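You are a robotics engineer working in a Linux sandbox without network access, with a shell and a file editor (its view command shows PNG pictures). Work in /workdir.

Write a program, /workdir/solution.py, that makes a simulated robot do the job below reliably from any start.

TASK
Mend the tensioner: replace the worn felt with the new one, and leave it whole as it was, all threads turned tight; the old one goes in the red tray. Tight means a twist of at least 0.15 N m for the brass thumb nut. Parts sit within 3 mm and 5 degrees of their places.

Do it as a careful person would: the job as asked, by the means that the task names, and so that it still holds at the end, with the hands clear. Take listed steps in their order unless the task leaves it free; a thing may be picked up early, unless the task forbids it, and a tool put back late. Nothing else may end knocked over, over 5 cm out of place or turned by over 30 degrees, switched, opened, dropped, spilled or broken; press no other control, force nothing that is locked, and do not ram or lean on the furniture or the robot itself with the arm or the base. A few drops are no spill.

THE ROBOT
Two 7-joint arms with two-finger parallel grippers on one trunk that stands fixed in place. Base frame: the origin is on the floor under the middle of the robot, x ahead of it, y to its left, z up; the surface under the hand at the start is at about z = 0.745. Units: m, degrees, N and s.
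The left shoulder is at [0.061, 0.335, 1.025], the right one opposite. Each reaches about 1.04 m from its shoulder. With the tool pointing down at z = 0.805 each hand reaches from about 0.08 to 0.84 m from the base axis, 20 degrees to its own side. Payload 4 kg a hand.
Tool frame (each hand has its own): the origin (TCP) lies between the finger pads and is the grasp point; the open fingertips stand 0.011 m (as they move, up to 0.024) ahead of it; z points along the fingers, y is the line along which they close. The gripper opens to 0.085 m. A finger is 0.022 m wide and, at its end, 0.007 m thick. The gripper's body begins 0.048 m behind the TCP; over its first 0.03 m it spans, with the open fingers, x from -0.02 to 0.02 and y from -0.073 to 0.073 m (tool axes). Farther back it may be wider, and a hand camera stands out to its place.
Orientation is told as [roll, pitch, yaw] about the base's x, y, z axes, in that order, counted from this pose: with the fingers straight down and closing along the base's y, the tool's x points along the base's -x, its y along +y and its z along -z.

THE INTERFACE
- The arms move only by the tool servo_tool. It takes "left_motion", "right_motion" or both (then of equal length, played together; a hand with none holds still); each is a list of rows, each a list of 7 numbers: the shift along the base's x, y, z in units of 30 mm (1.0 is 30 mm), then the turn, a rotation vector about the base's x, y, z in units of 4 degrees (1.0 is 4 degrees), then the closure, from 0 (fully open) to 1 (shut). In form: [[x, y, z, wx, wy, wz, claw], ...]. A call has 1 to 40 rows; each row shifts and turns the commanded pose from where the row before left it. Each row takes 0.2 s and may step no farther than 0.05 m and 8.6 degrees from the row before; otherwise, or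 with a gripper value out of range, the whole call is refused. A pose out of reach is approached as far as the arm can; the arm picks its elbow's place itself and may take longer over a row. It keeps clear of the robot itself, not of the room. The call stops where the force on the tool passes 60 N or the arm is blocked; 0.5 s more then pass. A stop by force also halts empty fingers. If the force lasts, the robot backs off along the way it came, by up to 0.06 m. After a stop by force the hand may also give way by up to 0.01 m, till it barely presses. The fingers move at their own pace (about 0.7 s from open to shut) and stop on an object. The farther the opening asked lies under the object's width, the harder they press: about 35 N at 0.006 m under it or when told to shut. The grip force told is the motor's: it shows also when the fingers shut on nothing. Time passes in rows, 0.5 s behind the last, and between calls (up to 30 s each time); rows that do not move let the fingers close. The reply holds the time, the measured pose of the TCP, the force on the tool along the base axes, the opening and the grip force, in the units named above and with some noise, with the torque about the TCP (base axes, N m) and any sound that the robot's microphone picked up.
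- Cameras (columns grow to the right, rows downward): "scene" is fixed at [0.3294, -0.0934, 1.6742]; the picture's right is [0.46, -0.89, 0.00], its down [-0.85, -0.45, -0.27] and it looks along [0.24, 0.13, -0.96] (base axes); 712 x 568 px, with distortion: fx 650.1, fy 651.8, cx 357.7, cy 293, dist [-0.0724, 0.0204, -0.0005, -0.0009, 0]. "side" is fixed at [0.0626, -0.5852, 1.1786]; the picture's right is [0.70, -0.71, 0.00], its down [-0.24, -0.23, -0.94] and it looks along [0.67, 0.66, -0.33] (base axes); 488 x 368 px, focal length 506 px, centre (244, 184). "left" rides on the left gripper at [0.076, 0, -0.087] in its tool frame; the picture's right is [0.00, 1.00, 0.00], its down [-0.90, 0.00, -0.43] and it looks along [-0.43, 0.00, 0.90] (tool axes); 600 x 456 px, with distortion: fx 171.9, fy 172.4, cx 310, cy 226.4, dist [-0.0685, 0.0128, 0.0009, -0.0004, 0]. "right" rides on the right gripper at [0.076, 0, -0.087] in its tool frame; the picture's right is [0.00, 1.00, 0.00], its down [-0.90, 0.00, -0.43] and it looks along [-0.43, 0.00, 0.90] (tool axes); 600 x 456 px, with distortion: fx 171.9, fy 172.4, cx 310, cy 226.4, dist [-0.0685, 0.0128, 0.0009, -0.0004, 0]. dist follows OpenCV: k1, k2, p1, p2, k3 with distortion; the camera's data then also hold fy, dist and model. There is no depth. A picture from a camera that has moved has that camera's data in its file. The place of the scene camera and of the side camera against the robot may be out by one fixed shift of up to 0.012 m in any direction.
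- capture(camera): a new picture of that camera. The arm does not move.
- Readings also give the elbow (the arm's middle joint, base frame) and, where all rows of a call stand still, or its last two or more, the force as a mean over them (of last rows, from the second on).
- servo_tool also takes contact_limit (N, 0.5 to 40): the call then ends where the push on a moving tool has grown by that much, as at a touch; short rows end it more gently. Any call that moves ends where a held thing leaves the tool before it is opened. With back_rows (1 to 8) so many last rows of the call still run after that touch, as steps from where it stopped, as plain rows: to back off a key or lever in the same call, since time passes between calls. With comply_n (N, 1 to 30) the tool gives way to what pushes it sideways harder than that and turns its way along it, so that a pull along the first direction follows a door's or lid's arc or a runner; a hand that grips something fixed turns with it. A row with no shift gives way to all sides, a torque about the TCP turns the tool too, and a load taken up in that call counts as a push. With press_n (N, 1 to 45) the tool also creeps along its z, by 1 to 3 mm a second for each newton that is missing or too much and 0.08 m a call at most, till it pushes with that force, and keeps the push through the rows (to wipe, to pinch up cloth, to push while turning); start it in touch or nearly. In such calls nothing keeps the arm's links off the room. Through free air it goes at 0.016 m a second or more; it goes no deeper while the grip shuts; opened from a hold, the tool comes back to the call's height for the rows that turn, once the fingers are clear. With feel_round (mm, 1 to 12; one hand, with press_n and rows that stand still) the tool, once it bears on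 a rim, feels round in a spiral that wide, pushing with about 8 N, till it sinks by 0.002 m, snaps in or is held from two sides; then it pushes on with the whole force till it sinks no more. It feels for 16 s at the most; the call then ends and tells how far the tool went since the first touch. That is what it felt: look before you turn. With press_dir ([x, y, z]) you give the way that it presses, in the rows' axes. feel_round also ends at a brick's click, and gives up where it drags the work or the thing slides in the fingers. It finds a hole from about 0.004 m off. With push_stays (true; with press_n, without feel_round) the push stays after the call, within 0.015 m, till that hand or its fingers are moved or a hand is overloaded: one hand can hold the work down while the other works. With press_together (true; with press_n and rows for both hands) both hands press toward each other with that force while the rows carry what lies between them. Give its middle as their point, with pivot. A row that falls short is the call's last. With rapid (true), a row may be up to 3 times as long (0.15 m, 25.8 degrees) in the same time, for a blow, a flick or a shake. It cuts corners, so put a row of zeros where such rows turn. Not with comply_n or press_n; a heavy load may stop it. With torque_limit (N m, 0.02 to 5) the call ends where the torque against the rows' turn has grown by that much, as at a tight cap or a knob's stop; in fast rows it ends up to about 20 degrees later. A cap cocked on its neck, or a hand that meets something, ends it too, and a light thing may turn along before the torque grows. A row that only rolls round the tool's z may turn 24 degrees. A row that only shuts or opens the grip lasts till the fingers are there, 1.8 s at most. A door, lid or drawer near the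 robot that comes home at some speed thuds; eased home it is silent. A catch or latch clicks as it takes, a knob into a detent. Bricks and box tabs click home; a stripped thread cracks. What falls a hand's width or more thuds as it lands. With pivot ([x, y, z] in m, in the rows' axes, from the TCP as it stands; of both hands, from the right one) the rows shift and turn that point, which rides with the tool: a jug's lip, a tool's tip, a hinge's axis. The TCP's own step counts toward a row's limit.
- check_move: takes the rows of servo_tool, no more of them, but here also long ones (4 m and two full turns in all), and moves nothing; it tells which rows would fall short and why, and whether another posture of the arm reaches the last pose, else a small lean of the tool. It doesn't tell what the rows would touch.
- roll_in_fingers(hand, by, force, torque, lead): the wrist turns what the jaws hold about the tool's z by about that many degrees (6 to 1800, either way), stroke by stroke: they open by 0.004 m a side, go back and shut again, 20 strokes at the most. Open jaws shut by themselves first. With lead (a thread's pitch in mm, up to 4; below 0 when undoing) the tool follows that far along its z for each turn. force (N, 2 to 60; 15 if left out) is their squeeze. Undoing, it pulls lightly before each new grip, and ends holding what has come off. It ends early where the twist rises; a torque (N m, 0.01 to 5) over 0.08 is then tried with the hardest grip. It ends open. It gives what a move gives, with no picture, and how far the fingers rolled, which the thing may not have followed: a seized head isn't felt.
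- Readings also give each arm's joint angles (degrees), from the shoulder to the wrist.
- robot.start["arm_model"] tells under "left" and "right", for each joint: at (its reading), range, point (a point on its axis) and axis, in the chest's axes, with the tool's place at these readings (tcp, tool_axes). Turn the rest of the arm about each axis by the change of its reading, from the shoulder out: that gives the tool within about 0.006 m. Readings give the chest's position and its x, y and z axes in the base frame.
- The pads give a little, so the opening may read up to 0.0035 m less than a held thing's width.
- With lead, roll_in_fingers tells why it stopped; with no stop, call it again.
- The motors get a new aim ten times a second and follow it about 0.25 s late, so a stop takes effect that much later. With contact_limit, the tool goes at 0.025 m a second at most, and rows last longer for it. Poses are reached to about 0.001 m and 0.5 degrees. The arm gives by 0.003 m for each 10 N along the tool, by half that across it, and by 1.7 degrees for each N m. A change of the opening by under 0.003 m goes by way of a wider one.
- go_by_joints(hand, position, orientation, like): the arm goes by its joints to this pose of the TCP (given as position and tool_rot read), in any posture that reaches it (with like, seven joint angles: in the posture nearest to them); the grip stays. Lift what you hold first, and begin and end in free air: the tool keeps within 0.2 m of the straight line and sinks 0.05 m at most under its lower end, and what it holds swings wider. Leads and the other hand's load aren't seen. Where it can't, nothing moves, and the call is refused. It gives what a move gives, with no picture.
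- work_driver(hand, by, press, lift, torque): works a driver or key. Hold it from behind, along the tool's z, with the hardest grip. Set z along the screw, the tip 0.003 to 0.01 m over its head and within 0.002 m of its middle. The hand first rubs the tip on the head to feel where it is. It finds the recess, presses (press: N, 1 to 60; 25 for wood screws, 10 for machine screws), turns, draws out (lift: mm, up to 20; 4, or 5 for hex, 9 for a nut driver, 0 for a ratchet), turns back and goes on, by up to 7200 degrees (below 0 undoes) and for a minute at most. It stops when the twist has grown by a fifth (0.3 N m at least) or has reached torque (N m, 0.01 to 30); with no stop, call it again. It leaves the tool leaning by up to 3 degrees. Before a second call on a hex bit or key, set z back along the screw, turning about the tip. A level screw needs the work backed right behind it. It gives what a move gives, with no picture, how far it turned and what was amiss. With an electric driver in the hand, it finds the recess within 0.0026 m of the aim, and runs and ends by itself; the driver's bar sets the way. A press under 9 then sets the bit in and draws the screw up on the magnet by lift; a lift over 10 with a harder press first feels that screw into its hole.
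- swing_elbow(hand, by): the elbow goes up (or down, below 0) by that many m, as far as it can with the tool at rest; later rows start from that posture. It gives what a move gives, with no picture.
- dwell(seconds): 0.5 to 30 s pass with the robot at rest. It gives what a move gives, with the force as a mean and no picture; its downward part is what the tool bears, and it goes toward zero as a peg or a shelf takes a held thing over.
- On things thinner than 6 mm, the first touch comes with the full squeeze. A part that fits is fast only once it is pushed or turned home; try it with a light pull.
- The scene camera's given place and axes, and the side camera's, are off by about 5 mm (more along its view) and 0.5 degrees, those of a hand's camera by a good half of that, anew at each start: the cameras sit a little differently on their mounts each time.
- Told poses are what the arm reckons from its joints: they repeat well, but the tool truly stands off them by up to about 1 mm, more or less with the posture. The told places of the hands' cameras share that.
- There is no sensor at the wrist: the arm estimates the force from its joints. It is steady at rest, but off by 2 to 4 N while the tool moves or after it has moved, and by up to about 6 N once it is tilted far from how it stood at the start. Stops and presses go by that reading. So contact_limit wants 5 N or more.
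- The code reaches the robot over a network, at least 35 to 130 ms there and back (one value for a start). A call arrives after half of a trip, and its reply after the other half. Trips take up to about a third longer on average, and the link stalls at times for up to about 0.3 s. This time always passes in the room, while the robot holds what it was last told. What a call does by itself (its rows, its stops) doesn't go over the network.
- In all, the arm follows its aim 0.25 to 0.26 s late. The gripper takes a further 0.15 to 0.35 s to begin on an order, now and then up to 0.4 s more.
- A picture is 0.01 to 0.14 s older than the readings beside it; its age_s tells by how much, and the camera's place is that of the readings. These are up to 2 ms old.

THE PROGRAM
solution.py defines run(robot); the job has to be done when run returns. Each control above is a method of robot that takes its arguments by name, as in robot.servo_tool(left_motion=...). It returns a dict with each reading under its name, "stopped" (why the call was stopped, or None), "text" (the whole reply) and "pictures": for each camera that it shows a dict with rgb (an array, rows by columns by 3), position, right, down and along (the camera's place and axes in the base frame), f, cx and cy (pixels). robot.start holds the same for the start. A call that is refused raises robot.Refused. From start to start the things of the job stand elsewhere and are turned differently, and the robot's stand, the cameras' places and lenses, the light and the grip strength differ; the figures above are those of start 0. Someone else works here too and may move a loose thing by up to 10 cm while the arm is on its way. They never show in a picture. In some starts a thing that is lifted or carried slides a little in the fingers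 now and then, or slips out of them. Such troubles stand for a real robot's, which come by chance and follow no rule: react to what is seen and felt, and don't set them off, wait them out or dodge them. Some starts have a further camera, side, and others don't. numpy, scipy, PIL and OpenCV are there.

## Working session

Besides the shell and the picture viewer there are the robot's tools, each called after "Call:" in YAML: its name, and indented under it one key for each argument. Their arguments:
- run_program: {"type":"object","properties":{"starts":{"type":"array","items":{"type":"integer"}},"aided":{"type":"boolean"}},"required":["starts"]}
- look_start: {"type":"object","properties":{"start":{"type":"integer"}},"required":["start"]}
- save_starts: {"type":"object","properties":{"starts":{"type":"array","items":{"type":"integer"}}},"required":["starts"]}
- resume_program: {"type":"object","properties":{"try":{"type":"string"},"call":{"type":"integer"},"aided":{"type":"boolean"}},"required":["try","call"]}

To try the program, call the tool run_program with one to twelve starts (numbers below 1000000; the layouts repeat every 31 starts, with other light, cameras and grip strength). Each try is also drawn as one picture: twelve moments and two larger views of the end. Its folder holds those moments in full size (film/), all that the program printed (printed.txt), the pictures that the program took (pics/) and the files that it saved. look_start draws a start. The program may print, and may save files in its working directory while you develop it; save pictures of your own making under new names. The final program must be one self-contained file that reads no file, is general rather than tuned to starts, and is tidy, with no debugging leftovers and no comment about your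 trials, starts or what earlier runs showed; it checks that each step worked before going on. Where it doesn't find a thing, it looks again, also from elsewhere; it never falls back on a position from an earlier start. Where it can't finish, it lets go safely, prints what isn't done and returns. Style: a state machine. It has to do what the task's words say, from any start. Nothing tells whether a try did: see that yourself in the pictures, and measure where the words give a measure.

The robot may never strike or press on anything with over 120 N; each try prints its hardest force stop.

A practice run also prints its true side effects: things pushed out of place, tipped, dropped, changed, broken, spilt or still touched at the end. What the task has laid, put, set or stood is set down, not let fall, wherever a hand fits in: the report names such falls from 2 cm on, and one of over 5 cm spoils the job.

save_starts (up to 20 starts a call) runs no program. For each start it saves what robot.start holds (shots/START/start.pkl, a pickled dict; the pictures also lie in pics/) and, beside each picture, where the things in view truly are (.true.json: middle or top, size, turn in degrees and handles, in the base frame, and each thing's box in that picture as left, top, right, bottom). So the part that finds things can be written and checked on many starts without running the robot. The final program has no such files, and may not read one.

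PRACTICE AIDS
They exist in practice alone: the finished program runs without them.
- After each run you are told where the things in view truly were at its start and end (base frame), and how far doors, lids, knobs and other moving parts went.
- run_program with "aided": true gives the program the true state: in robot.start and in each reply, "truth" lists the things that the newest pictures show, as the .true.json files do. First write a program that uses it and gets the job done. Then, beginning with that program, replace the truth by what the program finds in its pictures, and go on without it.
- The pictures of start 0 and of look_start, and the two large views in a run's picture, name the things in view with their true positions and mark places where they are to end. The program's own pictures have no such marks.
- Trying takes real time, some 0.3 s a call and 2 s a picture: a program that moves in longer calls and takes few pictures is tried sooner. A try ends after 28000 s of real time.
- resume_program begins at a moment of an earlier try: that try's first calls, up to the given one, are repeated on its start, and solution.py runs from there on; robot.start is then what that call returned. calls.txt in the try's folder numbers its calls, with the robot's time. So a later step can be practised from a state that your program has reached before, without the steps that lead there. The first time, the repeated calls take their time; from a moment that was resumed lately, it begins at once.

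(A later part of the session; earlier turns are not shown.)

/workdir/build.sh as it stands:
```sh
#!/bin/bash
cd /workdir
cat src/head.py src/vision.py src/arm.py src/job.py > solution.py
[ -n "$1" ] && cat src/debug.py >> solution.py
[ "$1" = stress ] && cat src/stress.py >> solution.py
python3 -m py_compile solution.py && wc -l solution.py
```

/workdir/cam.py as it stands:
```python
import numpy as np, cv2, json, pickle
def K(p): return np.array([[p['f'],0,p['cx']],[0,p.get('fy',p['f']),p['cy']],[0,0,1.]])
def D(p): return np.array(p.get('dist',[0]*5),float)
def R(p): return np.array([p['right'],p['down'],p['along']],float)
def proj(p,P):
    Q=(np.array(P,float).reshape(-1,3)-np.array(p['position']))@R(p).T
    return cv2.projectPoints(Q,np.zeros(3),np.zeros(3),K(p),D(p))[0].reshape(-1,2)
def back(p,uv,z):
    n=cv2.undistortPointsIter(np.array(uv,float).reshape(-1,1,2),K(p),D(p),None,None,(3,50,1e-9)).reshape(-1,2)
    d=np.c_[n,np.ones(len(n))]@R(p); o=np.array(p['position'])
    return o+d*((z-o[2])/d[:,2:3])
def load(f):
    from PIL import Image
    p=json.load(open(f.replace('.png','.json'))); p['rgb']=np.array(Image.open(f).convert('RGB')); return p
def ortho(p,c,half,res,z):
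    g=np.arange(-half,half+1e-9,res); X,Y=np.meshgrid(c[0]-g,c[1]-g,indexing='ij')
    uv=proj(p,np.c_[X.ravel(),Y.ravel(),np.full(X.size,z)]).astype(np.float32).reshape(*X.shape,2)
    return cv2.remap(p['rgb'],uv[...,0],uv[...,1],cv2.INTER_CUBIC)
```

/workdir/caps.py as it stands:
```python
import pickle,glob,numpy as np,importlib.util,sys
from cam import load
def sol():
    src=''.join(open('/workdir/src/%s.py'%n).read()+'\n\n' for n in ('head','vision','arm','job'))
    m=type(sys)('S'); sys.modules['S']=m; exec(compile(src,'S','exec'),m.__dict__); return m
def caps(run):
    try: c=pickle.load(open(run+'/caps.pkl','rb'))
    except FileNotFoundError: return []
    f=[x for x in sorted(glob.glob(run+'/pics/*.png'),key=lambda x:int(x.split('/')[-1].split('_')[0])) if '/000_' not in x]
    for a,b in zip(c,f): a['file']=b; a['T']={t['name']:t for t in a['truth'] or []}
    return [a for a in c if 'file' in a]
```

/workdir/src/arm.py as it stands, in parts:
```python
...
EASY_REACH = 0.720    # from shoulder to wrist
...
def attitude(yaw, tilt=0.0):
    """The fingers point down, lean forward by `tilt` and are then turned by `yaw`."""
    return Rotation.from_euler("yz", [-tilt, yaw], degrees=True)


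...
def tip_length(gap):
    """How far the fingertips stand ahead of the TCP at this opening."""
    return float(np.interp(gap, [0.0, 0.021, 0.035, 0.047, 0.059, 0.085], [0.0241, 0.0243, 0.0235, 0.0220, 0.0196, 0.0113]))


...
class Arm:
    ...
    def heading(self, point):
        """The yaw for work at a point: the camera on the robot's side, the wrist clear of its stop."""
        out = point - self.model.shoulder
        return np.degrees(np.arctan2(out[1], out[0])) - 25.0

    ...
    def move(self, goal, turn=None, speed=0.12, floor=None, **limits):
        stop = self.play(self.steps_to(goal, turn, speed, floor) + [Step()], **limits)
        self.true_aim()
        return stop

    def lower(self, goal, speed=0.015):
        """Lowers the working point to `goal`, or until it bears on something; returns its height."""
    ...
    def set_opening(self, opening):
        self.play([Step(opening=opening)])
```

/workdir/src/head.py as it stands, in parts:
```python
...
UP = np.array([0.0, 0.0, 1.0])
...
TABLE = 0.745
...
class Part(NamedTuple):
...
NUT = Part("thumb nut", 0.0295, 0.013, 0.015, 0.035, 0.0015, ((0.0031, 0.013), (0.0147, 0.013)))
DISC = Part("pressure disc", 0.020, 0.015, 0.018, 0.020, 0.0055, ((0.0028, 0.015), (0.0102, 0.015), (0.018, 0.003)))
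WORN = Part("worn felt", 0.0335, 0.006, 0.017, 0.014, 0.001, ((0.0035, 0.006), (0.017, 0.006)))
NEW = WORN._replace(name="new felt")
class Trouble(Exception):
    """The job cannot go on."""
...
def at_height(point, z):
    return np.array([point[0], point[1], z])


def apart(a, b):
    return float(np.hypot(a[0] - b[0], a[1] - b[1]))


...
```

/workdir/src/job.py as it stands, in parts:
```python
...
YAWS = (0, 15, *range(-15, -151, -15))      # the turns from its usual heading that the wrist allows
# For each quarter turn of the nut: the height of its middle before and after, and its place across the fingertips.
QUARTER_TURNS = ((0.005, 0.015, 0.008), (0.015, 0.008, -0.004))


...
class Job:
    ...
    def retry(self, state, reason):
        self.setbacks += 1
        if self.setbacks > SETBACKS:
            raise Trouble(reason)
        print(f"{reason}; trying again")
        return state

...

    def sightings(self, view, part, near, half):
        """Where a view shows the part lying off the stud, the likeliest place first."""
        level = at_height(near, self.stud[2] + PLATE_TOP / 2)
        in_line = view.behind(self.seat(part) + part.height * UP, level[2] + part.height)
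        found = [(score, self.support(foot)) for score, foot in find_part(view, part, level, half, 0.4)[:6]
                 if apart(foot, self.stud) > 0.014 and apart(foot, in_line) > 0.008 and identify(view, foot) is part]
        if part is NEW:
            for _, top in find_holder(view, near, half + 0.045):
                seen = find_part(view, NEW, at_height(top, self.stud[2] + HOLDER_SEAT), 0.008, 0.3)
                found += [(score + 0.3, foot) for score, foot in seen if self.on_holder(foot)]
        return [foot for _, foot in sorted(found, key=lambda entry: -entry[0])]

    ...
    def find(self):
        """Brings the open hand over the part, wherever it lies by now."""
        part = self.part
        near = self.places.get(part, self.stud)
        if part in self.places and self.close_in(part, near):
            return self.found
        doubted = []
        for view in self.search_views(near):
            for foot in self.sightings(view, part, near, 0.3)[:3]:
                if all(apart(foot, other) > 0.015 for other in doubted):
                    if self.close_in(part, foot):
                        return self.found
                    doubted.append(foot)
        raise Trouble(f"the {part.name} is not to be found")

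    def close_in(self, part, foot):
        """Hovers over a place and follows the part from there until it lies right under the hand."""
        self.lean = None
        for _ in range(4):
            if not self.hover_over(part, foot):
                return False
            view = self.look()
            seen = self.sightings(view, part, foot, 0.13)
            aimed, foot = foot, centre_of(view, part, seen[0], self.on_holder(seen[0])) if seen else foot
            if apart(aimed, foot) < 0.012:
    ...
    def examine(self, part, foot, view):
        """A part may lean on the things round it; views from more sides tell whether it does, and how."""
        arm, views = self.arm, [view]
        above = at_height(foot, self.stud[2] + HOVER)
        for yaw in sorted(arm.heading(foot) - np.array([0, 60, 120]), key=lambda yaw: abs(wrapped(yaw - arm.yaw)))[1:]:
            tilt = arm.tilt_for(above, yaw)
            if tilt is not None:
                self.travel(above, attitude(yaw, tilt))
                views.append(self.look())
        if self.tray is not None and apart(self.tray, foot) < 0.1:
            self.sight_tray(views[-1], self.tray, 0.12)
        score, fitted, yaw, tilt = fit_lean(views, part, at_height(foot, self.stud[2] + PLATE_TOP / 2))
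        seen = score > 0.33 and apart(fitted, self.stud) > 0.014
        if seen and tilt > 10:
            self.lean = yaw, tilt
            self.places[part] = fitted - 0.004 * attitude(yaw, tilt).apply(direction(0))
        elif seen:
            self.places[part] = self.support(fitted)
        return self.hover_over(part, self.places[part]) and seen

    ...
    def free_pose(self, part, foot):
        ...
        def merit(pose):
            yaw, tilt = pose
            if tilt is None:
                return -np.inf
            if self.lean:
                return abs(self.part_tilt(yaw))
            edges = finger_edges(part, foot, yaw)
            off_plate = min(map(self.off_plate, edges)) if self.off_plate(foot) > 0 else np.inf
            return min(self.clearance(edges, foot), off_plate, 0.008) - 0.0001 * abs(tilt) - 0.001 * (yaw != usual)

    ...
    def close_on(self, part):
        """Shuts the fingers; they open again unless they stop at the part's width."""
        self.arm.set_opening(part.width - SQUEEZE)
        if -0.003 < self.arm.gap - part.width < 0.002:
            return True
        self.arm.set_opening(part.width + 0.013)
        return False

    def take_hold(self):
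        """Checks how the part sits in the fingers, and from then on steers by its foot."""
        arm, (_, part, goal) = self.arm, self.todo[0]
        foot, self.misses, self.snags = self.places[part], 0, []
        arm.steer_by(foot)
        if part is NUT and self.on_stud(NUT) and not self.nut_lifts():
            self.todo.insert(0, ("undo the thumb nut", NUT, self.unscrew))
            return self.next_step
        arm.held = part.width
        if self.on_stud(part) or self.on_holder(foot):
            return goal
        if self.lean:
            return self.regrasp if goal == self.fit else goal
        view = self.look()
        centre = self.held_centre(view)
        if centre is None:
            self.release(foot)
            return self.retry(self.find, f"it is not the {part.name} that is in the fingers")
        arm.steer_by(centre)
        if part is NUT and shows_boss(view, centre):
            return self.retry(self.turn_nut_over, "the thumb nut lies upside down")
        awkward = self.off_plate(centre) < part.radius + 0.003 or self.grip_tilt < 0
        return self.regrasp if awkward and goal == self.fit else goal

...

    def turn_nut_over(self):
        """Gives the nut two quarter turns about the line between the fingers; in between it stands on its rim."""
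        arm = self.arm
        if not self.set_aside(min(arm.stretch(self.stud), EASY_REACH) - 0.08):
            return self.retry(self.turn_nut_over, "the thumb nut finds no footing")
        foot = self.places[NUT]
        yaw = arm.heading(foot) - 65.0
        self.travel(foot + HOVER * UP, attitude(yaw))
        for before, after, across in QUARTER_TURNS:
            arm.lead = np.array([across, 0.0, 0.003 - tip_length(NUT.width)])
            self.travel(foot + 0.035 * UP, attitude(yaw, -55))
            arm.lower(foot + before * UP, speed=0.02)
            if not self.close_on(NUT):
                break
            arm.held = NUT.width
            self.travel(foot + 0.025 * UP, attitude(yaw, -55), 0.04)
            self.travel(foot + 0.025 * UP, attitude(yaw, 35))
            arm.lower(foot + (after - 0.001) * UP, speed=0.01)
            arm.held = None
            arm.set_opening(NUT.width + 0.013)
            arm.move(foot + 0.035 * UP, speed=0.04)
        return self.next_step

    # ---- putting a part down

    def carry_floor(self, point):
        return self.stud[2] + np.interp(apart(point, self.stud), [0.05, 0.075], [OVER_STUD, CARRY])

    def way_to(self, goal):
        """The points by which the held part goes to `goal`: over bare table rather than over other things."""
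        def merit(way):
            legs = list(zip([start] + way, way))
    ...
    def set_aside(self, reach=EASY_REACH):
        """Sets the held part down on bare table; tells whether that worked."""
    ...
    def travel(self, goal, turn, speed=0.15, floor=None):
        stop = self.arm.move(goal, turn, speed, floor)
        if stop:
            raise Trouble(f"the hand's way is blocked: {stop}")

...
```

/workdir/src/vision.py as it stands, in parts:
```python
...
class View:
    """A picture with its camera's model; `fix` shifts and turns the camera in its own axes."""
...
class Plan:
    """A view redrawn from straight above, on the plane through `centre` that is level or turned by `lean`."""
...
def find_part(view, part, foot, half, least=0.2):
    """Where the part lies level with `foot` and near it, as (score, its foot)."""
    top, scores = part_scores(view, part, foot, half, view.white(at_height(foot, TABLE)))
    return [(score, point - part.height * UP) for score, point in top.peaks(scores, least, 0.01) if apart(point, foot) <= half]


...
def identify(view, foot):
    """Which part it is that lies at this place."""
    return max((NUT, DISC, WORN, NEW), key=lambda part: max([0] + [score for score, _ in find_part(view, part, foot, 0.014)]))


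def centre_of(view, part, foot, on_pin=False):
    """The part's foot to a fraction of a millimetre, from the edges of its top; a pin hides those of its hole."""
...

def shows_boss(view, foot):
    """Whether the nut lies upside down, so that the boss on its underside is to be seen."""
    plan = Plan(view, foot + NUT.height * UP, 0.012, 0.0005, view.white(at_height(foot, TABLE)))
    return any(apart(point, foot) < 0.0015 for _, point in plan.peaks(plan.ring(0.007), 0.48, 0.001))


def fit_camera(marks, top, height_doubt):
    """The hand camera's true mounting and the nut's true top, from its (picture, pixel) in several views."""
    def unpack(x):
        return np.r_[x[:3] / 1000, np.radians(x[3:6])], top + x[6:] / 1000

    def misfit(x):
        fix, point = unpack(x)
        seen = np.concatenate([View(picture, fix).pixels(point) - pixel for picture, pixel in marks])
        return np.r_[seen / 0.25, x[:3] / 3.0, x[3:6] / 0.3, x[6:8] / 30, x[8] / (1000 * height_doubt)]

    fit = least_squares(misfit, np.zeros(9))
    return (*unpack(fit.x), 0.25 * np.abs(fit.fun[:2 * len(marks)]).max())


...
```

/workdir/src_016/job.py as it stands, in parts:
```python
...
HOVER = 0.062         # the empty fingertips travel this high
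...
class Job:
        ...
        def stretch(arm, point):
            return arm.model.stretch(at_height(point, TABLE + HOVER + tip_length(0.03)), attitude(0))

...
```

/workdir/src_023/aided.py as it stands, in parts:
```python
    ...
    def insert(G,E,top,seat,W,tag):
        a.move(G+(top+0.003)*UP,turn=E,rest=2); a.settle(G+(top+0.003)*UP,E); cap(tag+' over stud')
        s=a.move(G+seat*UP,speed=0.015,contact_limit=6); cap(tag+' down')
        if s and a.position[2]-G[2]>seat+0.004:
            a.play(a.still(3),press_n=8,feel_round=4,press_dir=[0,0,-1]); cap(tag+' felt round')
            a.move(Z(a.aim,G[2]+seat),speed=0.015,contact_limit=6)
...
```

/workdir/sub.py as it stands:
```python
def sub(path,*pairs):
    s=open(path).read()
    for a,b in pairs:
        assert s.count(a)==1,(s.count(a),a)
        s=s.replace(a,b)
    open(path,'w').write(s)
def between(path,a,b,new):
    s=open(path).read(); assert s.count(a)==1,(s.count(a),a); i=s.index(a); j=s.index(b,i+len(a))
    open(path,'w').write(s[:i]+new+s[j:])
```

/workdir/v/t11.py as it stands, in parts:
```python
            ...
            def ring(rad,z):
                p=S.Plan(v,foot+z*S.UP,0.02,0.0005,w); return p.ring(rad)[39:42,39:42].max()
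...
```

View /workdir/v/a.png

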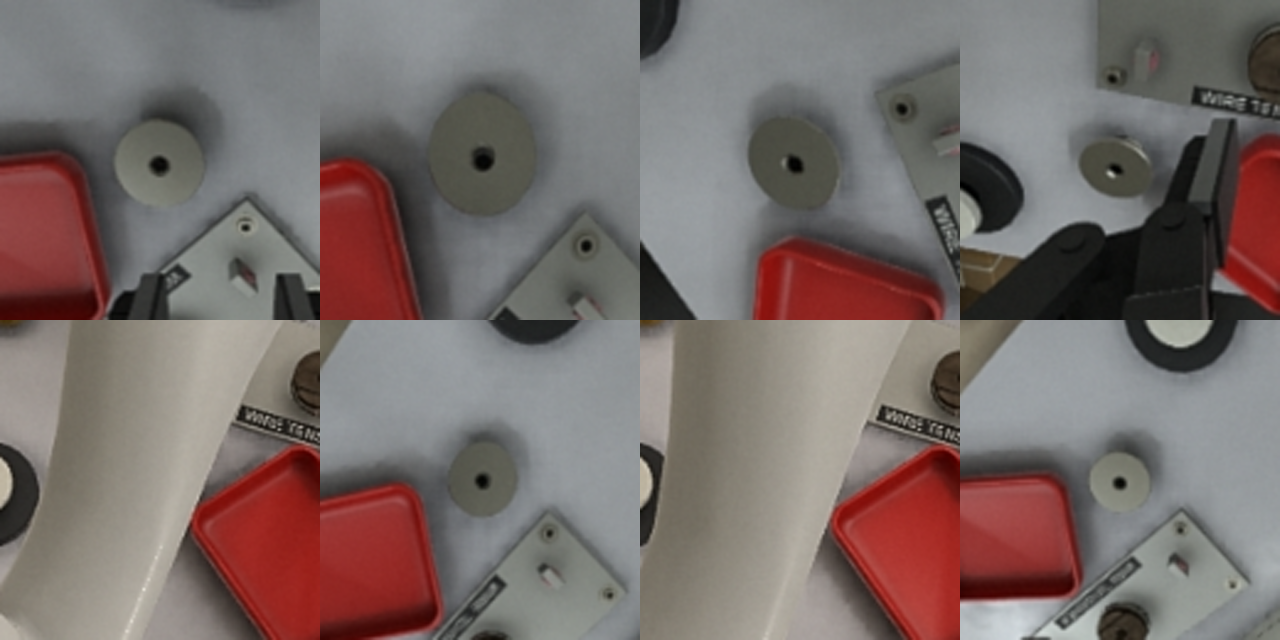

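```bash
cd /workdir && cp -r src src_029 && cat > e1.py <<'EOF'
from sub import *
sub('src/head.py',
('''WORN = Part("worn felt"''','''UPTURNED = DISC._replace(width=0.036, tips=0.008, rings=((0.0028, 0.015), (0.018, 0.015)))
WORN = Part("worn felt"'''))
between('src/vision.py','def shows_boss(','def fit_camera(','''def shows_boss(view, foot):
    """Whether the nut lies upside down: then its boss ends at the top, and its rim lower down."""
    white = view.white(at_height(foot, TABLE))
    top, shoulder = (Plan(view, foot + rise * UP, 0.018, 0.0005, white) for rise in (NUT.height, 0.009))
    score = top.ring(0.007) + shoulder.ring(0.007) + shoulder.ring(0.0147) - top.ring(0.0147)
    return score[np.linalg.norm((top.points - foot)[..., :2], axis=-1) < 0.0008].max() > 0.75


''')
sub('src/job.py',
('''# For each quarter turn of the nut: the height of its middle before and after, and its place across the fingertips.
QUARTER_TURNS = ((0.005, 0.015, 0.008), (0.015, 0.008, -0.004))
''','''# The two turns that right a part: the fingers' lean and the height of the grip before and after, and
# where the grip lies across the fingertips.
RIGHTING = {NUT: (((-55, 0.005), (35, 0.015), 0.008), ((-55, 0.015), (35, 0.008), -0.004)),
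            UPTURNED: (((-35, 0.0135), (21, 0.016), 0.0), ((-55, 0.016), (35, 0.011), -0.004))}
'''),
('''    def sightings(self, view, part, near, half):''','''    def vacant(self, point):
        """Whether neither the stud nor another part is known to be at this place."""
        others = [place for part, place in self.places.items() if part is not self.part]
        return all(apart(point, place) > 0.014 for place in [self.stud] + others)

    def sightings(self, view, part, near, half):'''),
('''                 if apart(foot, self.stud) > 0.014 and apart(foot, in_line) > 0.008 and identify(view, foot) is part]
''','''                 if apart(foot, self.stud) > 0.014 and apart(foot, in_line) > 0.008
                 and (self.vacant(foot) if part is UPTURNED else identify(view, foot) is part)]
'''),
('''                    doubted.append(foot)
        raise Trouble(f"the {part.name} is not to be found")
''','''                    doubted.append(foot)
        if part is not DISC:
            raise Trouble(f"the {part.name} is not to be found")
        self.take_for(UPTURNED)
        return self.retry(self.find, "the pressure disc is not to be seen the right way up")

    def take_for(self, part):
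        """From now on the part of this step is taken to look like `part`."""
        self.places[part] = self.places.pop(self.part)
        text, _, goal = self.todo[0]
        self.todo[0] = text, part, goal
'''),
('''seen = score > 0.33 and apart(fitted, self.stud) > 0.014''','''seen = score > 0.33 and self.vacant(fitted)'''),
('''        if self.lean:
            return self.regrasp if goal == self.fit else goal
''','''        if self.lean:
            return self.regrasp if goal == self.fit or part is UPTURNED else goal
'''),
('''        if part is NUT and shows_boss(view, centre):
            return self.retry(self.turn_nut_over, "the thumb nut lies upside down")
''','''        if part is UPTURNED or part is NUT and shows_boss(view, centre):
            return self.retry(self.turn_over, f"the {part.name} lies upside down")
'''))
between('src/job.py','    def turn_nut_over(self):','    # ---- putting a part down','''    def turn_over(self):
        """Gives the part two turns about the line between the fingers; in between it stands on its rim."""
        arm, part = self.arm, self.part
        if not self.set_aside(min(arm.stretch(self.stud), EASY_REACH) - 0.08):
            return self.retry(self.turn_over, f"the {part.name} finds no footing")
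        foot = self.places[part]
        self.take_for(DISC if part is UPTURNED else part)
        yaw = arm.heading(foot) - 65.0
        self.travel(foot + HOVER * UP, attitude(yaw))
        for (tilt, height), (new_tilt, new_height), across in RIGHTING[part]:
            arm.lead = np.array([across, 0.0, 0.003 - tip_length(part.width)])
            self.travel(foot + 0.035 * UP, attitude(yaw, tilt))
            arm.lower(foot + height * UP, speed=0.02)
            if not self.close_on(part):
                break
            arm.held = part.width
            self.travel(foot + 0.025 * UP, attitude(yaw, tilt), 0.04)
            self.travel(foot + 0.025 * UP, attitude(yaw, new_tilt))
            arm.lower(foot + (new_height - 0.001) * UP, speed=0.01)
            arm.held = None
            arm.set_opening(part.width + 0.013)
            arm.move(foot + 0.035 * UP, speed=0.04)
        return self.next_step

''')
sub('src/debug.py',('turn_nut_over','turn_over'))
EOF
python3 e1.py && cat v/t11.py | head -40; grep -n "slipped out" -B2 runs/029_start181/log.txt | cut -c1-200 | head -40; grep -n "PRINT" runs/029_start181/log.txt
```

```text
import sys; sys.path.insert(0,'/workdir')
from caps import *
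import glob
S=sol(); R=[]
for r in sorted(glob.glob('runs/0[123]*')):
    for a in caps(r):
        if a['part']=='thumb nut' and a['state'] in('take_hold',) and a['cam']!='scene' and 'brass thumb nut' in a['T']:
            t=a['T']['brass thumb nut']; v=S.View(load(a['file']),a['fix'])
            if S.apart(t['centre'],a['point'])>0.008 or S.apart(t['centre'],a['stud'])<0.01 or 12<t['tilt']<168: continue
            f=S.find_part(v,S.NUT,a['point'],0.008,0.22)
            if not f: continue
            foot=S.centre_of(v,S.NUT,f[0][1]); w=v.white(S.at_height(foot,S.TABLE))
            def ring(rad,z):
                p=S.Plan(v,foot+z*S.UP,0.02,0.0005,w); return p.ring(rad)[39:42,39:42].max()
            p=S.Plan(v,foot+0.013*S.UP,0.02,0.0005,w)
            F=dict(b13=ring(.007,.013),b9=ring(.007,.009),b8=ring(.007,.008),w13=ring(.0147,.013),w9=ring(.0147,.009),w8=ring(.0147,.008),e=p.zone(p.edges(),.0055,.0115)[40,40],e2=p.zone(p.edges(),.0055,.009)[40,40])
            F['b']=F['b13']+F['b9']; F['dw']=F['w9']-F['w13']; F['all']=F['b']+F['dw']
            R.append((t['tilt']>90,F))
for k in R[0][1]:
    print(k,*[np.percentile([F[k] for d,F in R if d==dd],[0,10,50,90,100]).round(3) for dd in (False,True)])
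118-95 CAP left
119-  -> sightings [] point [0.6666, 0.01, 0.8068]
120:PRINT the thumb nut slipped out; trying again
--
138-106 CAP left
139-  -> sightings [[0.582, -0.0029, 0.7451]] point [0.582, 0.0051, 0.8079]
140:PRINT the thumb nut slipped out; trying again
--
163-118 CAP left
164-  -> sightings [[0.5671, -0.0249, 0.7451]] point [0.5691, -0.0259, 0.8077]
165:PRINT the thumb nut slipped out; trying again
--
188-130 CAP left
189-  -> sightings [[0.5915, 0.0305, 0.7451]] point [0.6255, 0.0935, 0.8072]
190:PRINT the thumb nut slipped out; trying again
--
230-153 CAP left
231-  -> sightings [] point [0.6689, 0.01, 0.8068]
232:PRINT the pressure disc slipped out; trying again
--
291-188 CAP left
292-  -> sightings [] point [0.6174, 0.1438, 0.8071]
293:PRINT the new felt slipped out; trying again
107:PRINT done: undo the thumb nut
114:PRINT done INJECTED DROP
120:PRINT the thumb nut slipped out; trying again
140:PRINT the thumb nut slipped out; trying again
159:PRINT done INJECTED DROP
165:PRINT the thumb nut slipped out; trying again
184:PRINT done INJECTED DROP
190:PRINT the thumb nut slipped out; trying again
214:PRINT done: take the thumb nut off
226:PRINT done INJECTED DROP
232:PRINT the pressure disc slipped out; trying again
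249:PRINT done: take the pressure disc off
268:PRINT done: put the worn felt in the tray
287:PRINT done INJECTED DROP
293:PRINT the new felt slipped out; trying again
348:PRINT done: fit the new felt
376:PRINT done: fit the pressure disc
399:PRINT done: put the thumb nut on
411:PRINT Stopped: the thumb nut is not between the fingers. Not done: turn the thumb nut tight.
```

```bash
cd /workdir && cat > v/t13.py <<'EOF'
import sys; sys.path.insert(0,'/workdir')
from caps import *
import glob,collections
S=sol(); R=collections.Counter()
for r in sorted(glob.glob('runs/0[123]*')):
    for a in caps(r):
        if a['part']=='thumb nut' and a['state'] in('take_hold',) and a['cam']!='scene' and 'brass thumb nut' in a['T']:
            t=a['T']['brass thumb nut']; v=S.View(load(a['file']),a['fix'])
            if S.apart(t['centre'],a['point'])>0.008 or S.apart(t['centre'],a['stud'])<0.01 or 12<t['tilt']<168: continue
            f=S.find_part(v,S.NUT,a['point'],0.008,0.22)
            if not f: continue
            foot=S.centre_of(v,S.NUT,f[0][1])
            R[(t['tilt']>90,bool(S.shows_boss(v,foot)))]+=1
print(R)
EOF
python3 v/t13.py; sed -n 108,122p runs/029_start181/log.txt | cut -c1-200; sed -n 182,215p runs/029_start181/log.txt | cut -c1-220; python3 resume2.py 029_start169:117 029_start181:127
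```

```text
Counter({(False, False): 56, (True, True): 20})
== park thumb nut
90 CAP left
  -> free_spot [0.583, 0.004, 0.7451] point [0.6702, 0.0103, 0.7861]
91 171.7 servo 3  p [0.6701, 0.0093, 0.8251] r [-0.1, -0.1, -53.1] F [-0.5, -0.8, -1.3] g 0.0288 31.2 el 0.11 q7 -144.6  nut [0.67, 0.009, 0.806] t0 y22
  -> way_to [[0.583, 0.004, 0.7451]] point [0.6703, 0.0096, 0.7991]
92 172.9 servo 1  p [0.666, 0.0091, 0.8251] r [-0.1, -0.1, -53.1] F [-0.7, -0.6, -0.5] g 0.0352 0.1 el 0.11 q7 -144.4  nut [0.67, 0.01, 0.792] t0 y23
PRINT done INJECTED DROP
== slipped thumb nut
93 174.1 servo 1  p [0.6661, 0.0091, 0.8251] r [-0.1, -0.1, -53.1] F [-1.1, -0.6, -0.3] g 0.0423 0.0 el 0.11 q7 -144.4 
94 175.0 servo 2  p [0.6664, 0.0097, 0.8328] r [-0.1, -0.1, -53.1] F [-1.0, -1.4, -0.6] g 0.0423 0.1 el 0.11 q7 -144.5 
95 CAP left
  -> sightings [] point [0.6666, 0.01, 0.8068]
PRINT the thumb nut slipped out; trying again
== grip thumb nut
96 176.1 servo 2  p [0.6697, 0.0102, 0.8323] r [0.0, 0.3, -53.2] F [-1.8, -1.0, -0.8] g 0.0423 0.0 el 0.11 q7 -145.0 
  -> way_to [[0.67, 0.187, 0.7451]] point [0.5669, -0.0254, 0.7805]
127 211.7 servo 12  p [0.6254, 0.0988, 0.8048] r [0.0, 0.1, -47.9] F [0.5, -0.3, 0.6] g 0.0248 0.1 el 0.13 q7 -137.3 ['stopped in row 9 (left hand): the held thing left the tool; the commanded pose is now the measured on
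PRINT done INJECTED DROP
== slipped thumb nut
128 212.8 servo 1  p [0.6249, 0.0964, 0.8054] r [-0.1, 0.0, -48.1] F [-1.1, -1.0, 0.7] g 0.0423 0.0 el 0.13 q7 -137.3 
129 214.0 servo 3  p [0.6246, 0.0939, 0.8316] r [-0.1, 0.0, -48.1] F [-2.4, 0.3, -0.5] g 0.0423 0.2 el 0.13 q7 -138.2 
130 CAP left
  -> sightings [[0.5915, 0.0305, 0.7451]] point [0.6255, 0.0935, 0.8072]
PRINT the thumb nut slipped out; trying again
== find thumb nut
  -> free_pose [-54.9356, 0.0] point [0.6255, 0.0935, 0.8072]
131 215.5 servo 4  p [0.5911, 0.0289, 0.8332] r [-0.2, 0.0, -55.2] F [-0.6, -0.3, 0.2] g 0.0423 0.0 el 0.1 q7 -138.6 
132 CAP left
  -> sightings [[0.5905, 0.0295, 0.7451]] point [0.591, 0.0288, 0.8079]
== grip thumb nut
133 216.6 servo 2  p [0.5902, 0.0287, 0.832] r [-0.3, 0.0, -55.2] F [-0.7, -0.7, -0.8] g 0.0423 0.1 el 0.1 q7 -138.6 
134 219.9 servo 14 {'contact_limit': 6} p [0.5905, 0.0285, 0.7705] r [-0.3, 0.0, -55.2] F [-1.2, -1.3, -0.2] g 0.0423 0.1 el 0.09 q7 -137.1 
135 221.8 servo 1  p [0.5904, 0.0286, 0.7704] r [-0.3, 0.0, -55.2] F [-1.6, -1.3, 0.8] g 0.0296 39.2 el 0.09 q7 -137.1  nut [0.591, 0.028, 0.752] t180 y-109
== take_hold thumb nut
136 CAP left
  -> held_centre [0.591, 0.028, 0.7451] point [0.5906, 0.0294, 0.7451]
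== park thumb nut
137 CAP left
  -> free_spot [0.538, -0.077, 0.7451] point [0.591, 0.028, 0.7451]
138 223.8 servo 6  p [0.5902, 0.0282, 0.8056] r [-0.3, 0.0, -55.2] F [-0.6, -0.6, -1.1] g 0.0296 38.5 el 0.1 q7 -138.0  nut [0.59, 0.028, 0.787] t180 y-109
  -> way_to [[0.538, -0.077, 0.7451]] point [0.5908, 0.0276, 0.7803]
139 225.7 servo 7  p [0.5373, -0.0766, 0.8063] r [-0.1, 0.0, -66.3] F [-0.7, -0.5, -0.7] g 0.0296 39.1 el 0.06 q7 -139.9  nut [0.537, -0.077, 0.788] t180 y-120
140 227.2 servo 5 {'contact_limit': 6} p [0.5374, -0.0766, 0.7863] r [-0.1, 0.0, -66.2] F [-2.0, -1.0, -0.6] g 0.0296 39.3 el 0.05 q7 -139.5  nut [0.538, -0.077, 0.768] t180 y-120
141 229.7 servo 11 {'contact_limit': 6} p [0.5375, -0.076, 0.7703] r [-0.1, 0.0, -66.2] F [-0.9, -0.9, 0.8] g 0.0296 39.3 el 0.05 q7 -139.2 ["stopped in row 9 (left hand): the force on the tool changed by as much as was 
142 230.8 servo 5 {'contact_limit': 6} p [0.5374, -0.076, 0.7703] r [-0.1, 0.0, -66.2] F [-0.8, -1.4, 0.6] g 0.0296 39.5 el 0.05 q7 -139.2 ["stopped in row 3 (left hand): the force on the tool changed by as much as was a
143 231.9 servo 1  p [0.5374, -0.076, 0.7703] r [-0.1, 0.0, -66.2] F [-0.9, -1.7, 0.2] g 0.0416 0.1 el 0.05 q7 -139.2  nut [0.537, -0.076, 0.751] t180 y-120
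144 233.5 servo 5  p [0.5371, -0.0764, 0.8321] r [-0.1, 0.0, -66.2] F [-1.7, 0.0, -0.9] g 0.0416 0.1 el 0.06 q7 -140.5 
PRINT done: take the thumb nut off
== grip pressure disc
1350 solution.py
```

Call:
resume_program:
  try: "029_start169"
  call: 117
  aided: true

```text
start 169: the program ran to its end; ended at 398 s after 119 calls; force stops 0; side effects: none; picture: runs/030_start169/film.png
truly, at the start (base frame, m): new felt middle [0.605, 0.216, 0.766], turned -81.0 degrees; sprung pressure disc middle [0.72, 0.06, 0.772], turned -90.0 degrees; brass thumb nut middle [0.72, 0.06, 0.786], turned -90.0 degrees; worn felt middle [0.72, 0.06, 0.762], turned -90.0 degrees; scrap dish top [0.622, 0.045, 0.749], turned -128.0 degrees; red tray middle [0.622, 0.045, 0.755], turned -128.0 degrees; felt holder middle [0.605, 0.216, 0.759], turned -81.0 degrees; coil turns tester middle [0.665, -0.393, 0.802], turned 0.0 degrees
truly, at the end (base frame, m): new felt middle [0.605, 0.216, 0.766], turned -81.0 degrees; sprung pressure disc middle [0.645, -0.074, 0.753], turned 39.0 degrees; brass thumb nut middle [0.717, 0.244, 0.751], turned 84.0 degrees; worn felt middle [0.72, 0.06, 0.762], turned -90.0 degrees; scrap dish top [0.622, 0.045, 0.749], turned -128.0 degrees; red tray middle [0.622, 0.045, 0.755], turned -128.0 degrees; coil turns tester middle [0.665, -0.393, 0.802], turned 0.0 degrees; felt holder middle [0.605, 0.216, 0.759], turned -81.0 degrees; tensioner leaflet middle [0.883, 0.089, 0.878], turned -85.0 degrees; tester power slider middle [0.615, -0.47, 0.783], slid to 0.0 (shut 0.0, open 0.018)
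truly, parts that move: tester power slider slides from 0 (shut) to 18 (open) mm: 0 at the start, 0 to 0 on the way, 0 at the end
the pressure disc slipped out; trying again
the pressure disc is not in the fingers; trying again
the pressure disc is not to be seen the right way up; trying again
the pressure disc is not in the fingers; trying again
the pressure disc lies upside down; trying again
left 0 setbacks 5
```

Call:
resume_program:
  try: "029_start181"
  call: 127
  aided: true

```text
start 181: the program ran to its end; ended at 296 s after 51 calls; force stops 0; side effects: none; picture: runs/031_start181/film.png
truly, at the start (base frame, m): new felt middle [0.577, 0.249, 0.766], turned -65.0 degrees; sprung pressure disc middle [0.67, 0.01, 0.772], turned -90.0 degrees; brass thumb nut middle [0.67, 0.01, 0.786], turned -90.0 degrees; worn felt middle [0.67, 0.01, 0.762], turned -90.0 degrees; scrap dish top [0.571, 0.111, 0.749], turned 41.0 degrees; coil turns tester middle [0.615, -0.442, 0.802], turned 0.0 degrees; felt holder middle [0.577, 0.249, 0.759], turned -65.0 degrees; tester power slider middle [0.565, -0.52, 0.783], slid to 0.0 (shut 0.0, open 0.018); blue test button middle [0.639, -0.52, 0.776], slid to -0.0 (shut 0.0, open 0.003); red tray middle [0.571, 0.111, 0.755], turned 41.0 degrees
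truly, at the end (base frame, m): new felt middle [0.577, 0.249, 0.766], turned -65.0 degrees; sprung pressure disc middle [0.67, 0.01, 0.772], turned -90.0 degrees; brass thumb nut middle [0.67, 0.189, 0.751], turned 63.0 degrees; worn felt middle [0.67, 0.01, 0.762], turned -90.0 degrees; scrap dish top [0.571, 0.111, 0.749], turned 41.0 degrees; felt holder middle [0.577, 0.249, 0.759], turned -65.0 degrees; red tray middle [0.571, 0.111, 0.755], turned 41.0 degrees; tensioner leaflet middle [0.849, 0.03, 0.878], turned -98.0 degrees; tester power slider middle [0.565, -0.52, 0.783], slid to 0.0 (shut 0.0, open 0.018); coil turns tester middle [0.615, -0.442, 0.802], turned 0.0 degrees; blue test button middle [0.639, -0.52, 0.776], slid to -0.0 (shut 0.0, open 0.003)
truly, parts that move: tester power slider slides from 0 (shut) to 18 (open) mm: 0 at the start, 0 to 0 on the way, 0 at the end; blue test button slides from 0 (shut) to 3 (open) mm: -0 at the start, -0 to -0 on the way, -0 at the end
the thumb nut slipped out; trying again
the thumb nut lies upside down; trying again
left 0 setbacks 2
```

```bash
cd /workdir && grep -nE "^==|PRINT|disc \[|fit_lean" runs/030_start169/log.txt | sed -E 's/ p \[.*q7 [-0-9.]+//' | cut -c1-170 | head -70; echo; grep -nE "^==|PRINT|nut \[" runs/031_start181/log.txt | sed -E 's/ p \[.*q7 [-0-9.]+//' | cut -c1-150 | tail -32
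```

```text
1:START new [0.605, 0.216, 0.766] t0 disc [0.648, 0.131, 0.752] t180 nut [0.717, 0.244, 0.751] t0 y84 worn [0.72, 0.06, 0.762] t0 tray [0.622, 0.045, 0.755] t0 hold [0.60
2:== survey thumb nut
3:== slipped pressure disc
8:PRINT the pressure disc slipped out; trying again
9:== grip pressure disc
15:PRINT the pressure disc is not in the fingers; trying again
16:== find pressure disc
24:  -> fit_lean 3 0.32 [0.7185, 0.0583, 0.7531] (240, 20)
70:PRINT the pressure disc is not to be seen the right way up; trying again
71:== find pressure disc
79:== grip pressure disc
81:52 284.9 servo 14 {'contact_limit': 6} ["stopped in row 14 (left hand): the force on the tool changed by as much as was asked; the commanded pose now lies on the row's
82:53 286.2 servo 3 {'contact_limit': 6} ["stopped in row 3 (left hand): the force on the tool changed by as much as was asked; the commanded pose now lies on the row's l
83:54 287.7 servo 1   disc [0.647, 0.155, 0.753] t178
84:55 289.5 servo 1   disc [0.647, 0.155, 0.752] t180
86:PRINT the pressure disc is not in the fingers; trying again
87:== find pressure disc
100:  -> fit_lean 3 0.74 [0.6466, 0.1573, 0.746] (0, 0)
103:== drag pressure disc
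105:67 313.5 servo 14 {'contact_limit': 6} ["stopped in row 12 (left hand): the force on the tool changed by as much as was asked; the commanded pose now lies on the row'
107:69 315.6 servo 2   disc [0.647, 0.155, 0.752] t180
108:70 317.7 servo 8 {'contact_limit': 15}  disc [0.67, 0.161, 0.753] t179
109:71 319.0 servo 4   disc [0.67, 0.161, 0.752] t180
110:== find pressure disc
115:== grip pressure disc
118:76 326.7 servo 1   disc [0.67, 0.161, 0.753] t180
119:== take_hold pressure disc
122:PRINT the pressure disc lies upside down; trying again
123:== turn_over pressure disc
126:79 328.6 servo 6   disc [0.67, 0.161, 0.789] t180
128:80 330.7 servo 8   disc [0.657, 0.284, 0.788] t180
129:81 332.2 servo 5 {'contact_limit': 6}  disc [0.657, 0.284, 0.768] t180
130:82 334.5 servo 11 {'contact_limit': 6} ["stopped in row 9 (left hand): the force on the tool changed by as much as was asked; the commanded pose now lies on the row's
132:84 336.9 servo 1   disc [0.657, 0.284, 0.752] t180
137:89 346.5 servo 1   disc [0.657, 0.284, 0.753] t180
138:90 347.6 servo 3   disc [0.657, 0.283, 0.764] t180
139:91 350.2 servo 10   disc [0.657, 0.28, 0.768] t124
140:92 352.1 servo 7 {'contact_limit': 6}  disc [0.657, 0.28, 0.758] t124
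141:93 353.3 servo 1   disc [0.658, 0.281, 0.757] t121
145:97 361.1 servo 1   disc [0.657, 0.281, 0.757] t121
146:98 362.2 servo 3   disc [0.657, 0.282, 0.767] t121
147:99 365.6 servo 14   disc [0.657, 0.283, 0.774] t31
148:100 367.9 servo 9 {'contact_limit': 6}  disc [0.658, 0.283, 0.76] t31
149:101 369.1 servo 1   disc [0.658, 0.286, 0.753] t0
151:== find pressure disc
157:== grip pressure disc
161:== take_hold pressure disc
164:== park pressure disc
167:111 382.7 servo 6   disc [0.659, 0.286, 0.789] t0
169:112 386.3 servo 15   disc [0.685, 0.02, 0.803] t0
170:113 388.2 servo 7   disc [0.644, -0.074, 0.789] t0
171:114 389.7 servo 5 {'contact_limit': 6}  disc [0.644, -0.074, 0.769] t0
172:115 392.0 servo 11 {'contact_limit': 6} ["stopped in row 9 (left hand): the force on the tool changed by as much as was asked; the commanded pose now lies on the row'
174:117 394.4 servo 1   disc [0.645, -0.074, 0.753] t0
176:PRINT done: take the pressure disc off
177:== withdraw 

18:== take_hold thumb nut
21:PRINT the thumb nut lies upside down; trying again
22:== turn_over thumb nut
25:11 223.9 servo 6   nut [0.591, 0.028, 0.788] t180 y-109
27:12 225.6 servo 6   nut [0.502, 0.001, 0.788] t180 y-116
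28:13 227.4 servo 6 {'contact_limit': 6}  nut [0.502, 0.001, 0.768] t180 y-116
29:14 229.7 servo 11 {'contact_limit': 6} ["stopped in row 9 (left hand): the force on the tool changed by as much as was asked; the commanded pose no
30:15 230.9 servo 6 {'contact_limit': 6} ["stopped in row 3 (left hand): the force on the tool changed by as much as was asked; the commanded pose now
31:16 232.0 servo 1   nut [0.503, 0.001, 0.751] t180 y-116
36:21 243.0 servo 1   nut [0.502, 0.002, 0.752] t179 y-115
37:22 244.4 servo 4   nut [0.503, 0.001, 0.772] t179 y-115
38:23 247.8 servo 14   nut [0.504, 0.003, 0.769] t91 y-40
39:24 249.8 servo 7 {'contact_limit': 6}  nut [0.503, 0.003, 0.76] t91 y-40
40:25 250.9 servo 1   nut [0.506, 0.001, 0.76] t90 y-37
44:29 258.5 servo 1   nut [0.503, 0.003, 0.76] t90 y-37
45:30 259.6 servo 3   nut [0.504, 0.003, 0.77] t90 y-36
46:31 263.0 servo 14   nut [0.502, 0.002, 0.768] t1 y39
47:32 265.7 servo 11 {'contact_limit': 6}  nut [0.502, 0.001, 0.752] t1 y39
48:33 267.3 servo 1   nut [0.502, 0.002, 0.751] t0 y39
50:== find thumb nut
56:== grip thumb nut
59:40 279.2 servo 1   nut [0.503, 0.002, 0.752] t1 y39
60:== take_hold thumb nut
63:== park thumb nut
66:43 281.1 servo 6   nut [0.503, 0.002, 0.788] t1 y39
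68:44 283.3 servo 8   nut [0.62, 0.051, 0.794] t1 y49
69:45 285.7 servo 9   nut [0.67, 0.188, 0.788] t1 y63
70:46 287.4 servo 6 {'contact_limit': 6}  nut [0.67, 0.188, 0.767] t1 y63
71:47 289.6 servo 11 {'contact_limit': 6} ["stopped in row 8 (left hand): the force on the tool changed by as much as was asked; the commanded pose no
73:49 292.0 servo 1   nut [0.67, 0.189, 0.751] t0 y63
75:PRINT done: take the thumb nut off
76:== withdraw 
```

```bash
cd /workdir && sed -n 71,103p runs/030_start169/log.txt | cut -c1-200
```

```text
== find pressure disc
47 278.8 servo 4  p [0.7198, 0.0609, 0.8374] r [0.0, 0.2, -47.9] F [-0.8, -0.4, 0.2] g 0.0492 0.2 el 0.14 q7 -145.2 
48 CAP left
  -> sightings [[0.6489, 0.1308, 0.744]] point [0.7197, 0.061, 0.806]
  -> free_pose [-44.1389, 0.0] point [0.7197, 0.061, 0.806]
49 280.5 servo 5  p [0.6489, 0.1306, 0.8384] r [0.0, -0.1, -44.3] F [0.3, -1.3, 0.2] g 0.0492 0.1 el 0.09 q7 -128.0 
50 CAP left
  -> sightings [[0.6464, 0.1326, 0.744]] point [0.6489, 0.1306, 0.807]
== grip pressure disc
51 281.6 servo 2  p [0.6477, 0.1312, 0.837] r [0.0, 0.0, -44.4] F [0.6, -1.3, 0.7] g 0.0492 0.0 el 0.09 q7 -127.8 
52 284.9 servo 14 {'contact_limit': 6} p [0.648, 0.1314, 0.7806] r [0.1, 0.1, -44.4] F [-0.5, -0.8, 1.9] g 0.0492 0.4 el 0.08 q7 -125.9 ["stopped in row 14 (left hand): the force on the tool changed b
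53 286.2 servo 3 {'contact_limit': 6} p [0.6492, 0.1311, 0.7805] r [0.4, -0.1, -44.4] F [-0.3, -0.9, 1.3] g 0.0492 0.1 el 0.08 q7 -125.9 ["stopped in row 3 (left hand): the force on the tool changed b
54 287.7 servo 1  p [0.6505, 0.1324, 0.7826] r [0.8, -0.2, -44.3] F [0.6, -0.3, 4.7] g 0.0284 1.0 el 0.08 q7 -126.0  disc [0.647, 0.155, 0.753] t178
55 289.5 servo 1  p [0.6503, 0.1328, 0.7826] r [0.9, -0.1, -44.3] F [-0.4, -1.0, -0.5] g 0.0492 0.0 el 0.08 q7 -126.1  disc [0.647, 0.155, 0.752] t180
56 291.0 servo 5  p [0.651, 0.1336, 0.837] r [0.2, -0.3, -44.3] F [-0.8, -0.1, -0.1] g 0.0492 0.0 el 0.1 q7 -127.7 
PRINT the pressure disc is not in the fingers; trying again
== find pressure disc
  -> free_pose [-134.1148, 0.0] point [0.6512, 0.1336, 0.8056]
57 294.4 servo 14  p [0.6469, 0.1319, 0.8367] r [0.1, -0.2, -134.2] F [0.3, -1.1, 0.4] g 0.0492 0.0 el 0.14 q7 -45.6 
58 CAP left
  -> sightings [[0.6474, 0.1565, 0.744]] point [0.6469, 0.1318, 0.8053]
  -> free_pose [-41.8841, 0.0] point [0.6469, 0.1318, 0.8053]
59 298.0 servo 15  p [0.647, 0.1568, 0.8365] r [0.1, -0.2, -41.8] F [-0.3, -0.7, 0.6] g 0.0492 0.0 el 0.1 q7 -126.7 
60 CAP left
  -> sightings [[0.6457, 0.1569, 0.744]] point [0.6471, 0.1568, 0.8051]
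61 300.7 servo 10  p [0.6467, 0.1566, 0.837] r [0.0, -0.1, -101.7] F [-0.7, -0.4, -0.1] g 0.0492 0.0 el 0.13 q7 -71.9 
62 CAP left
63 303.3 servo 10  p [0.6466, 0.1558, 0.8374] r [0.0, -0.1, -161.9] F [-1.0, -1.3, 0.1] g 0.0492 0.0 el 0.16 q7 -17.9 
64 CAP left
  -> fit_lean 3 0.74 [0.6466, 0.1573, 0.746] (0, 0)
  -> free_pose [-41.8436, 0.0] point [0.6465, 0.1558, 0.806]
65 309.2 servo 19  p [0.647, 0.1582, 0.8366] r [0.0, 0.0, -41.9] F [-0.9, -0.7, 0.3] g 0.0492 0.1 el 0.1 q7 -126.5 
== drag pressure disc
```

```bash
cd /workdir && ./build.sh stress
```

```text
1368 solution.py
```

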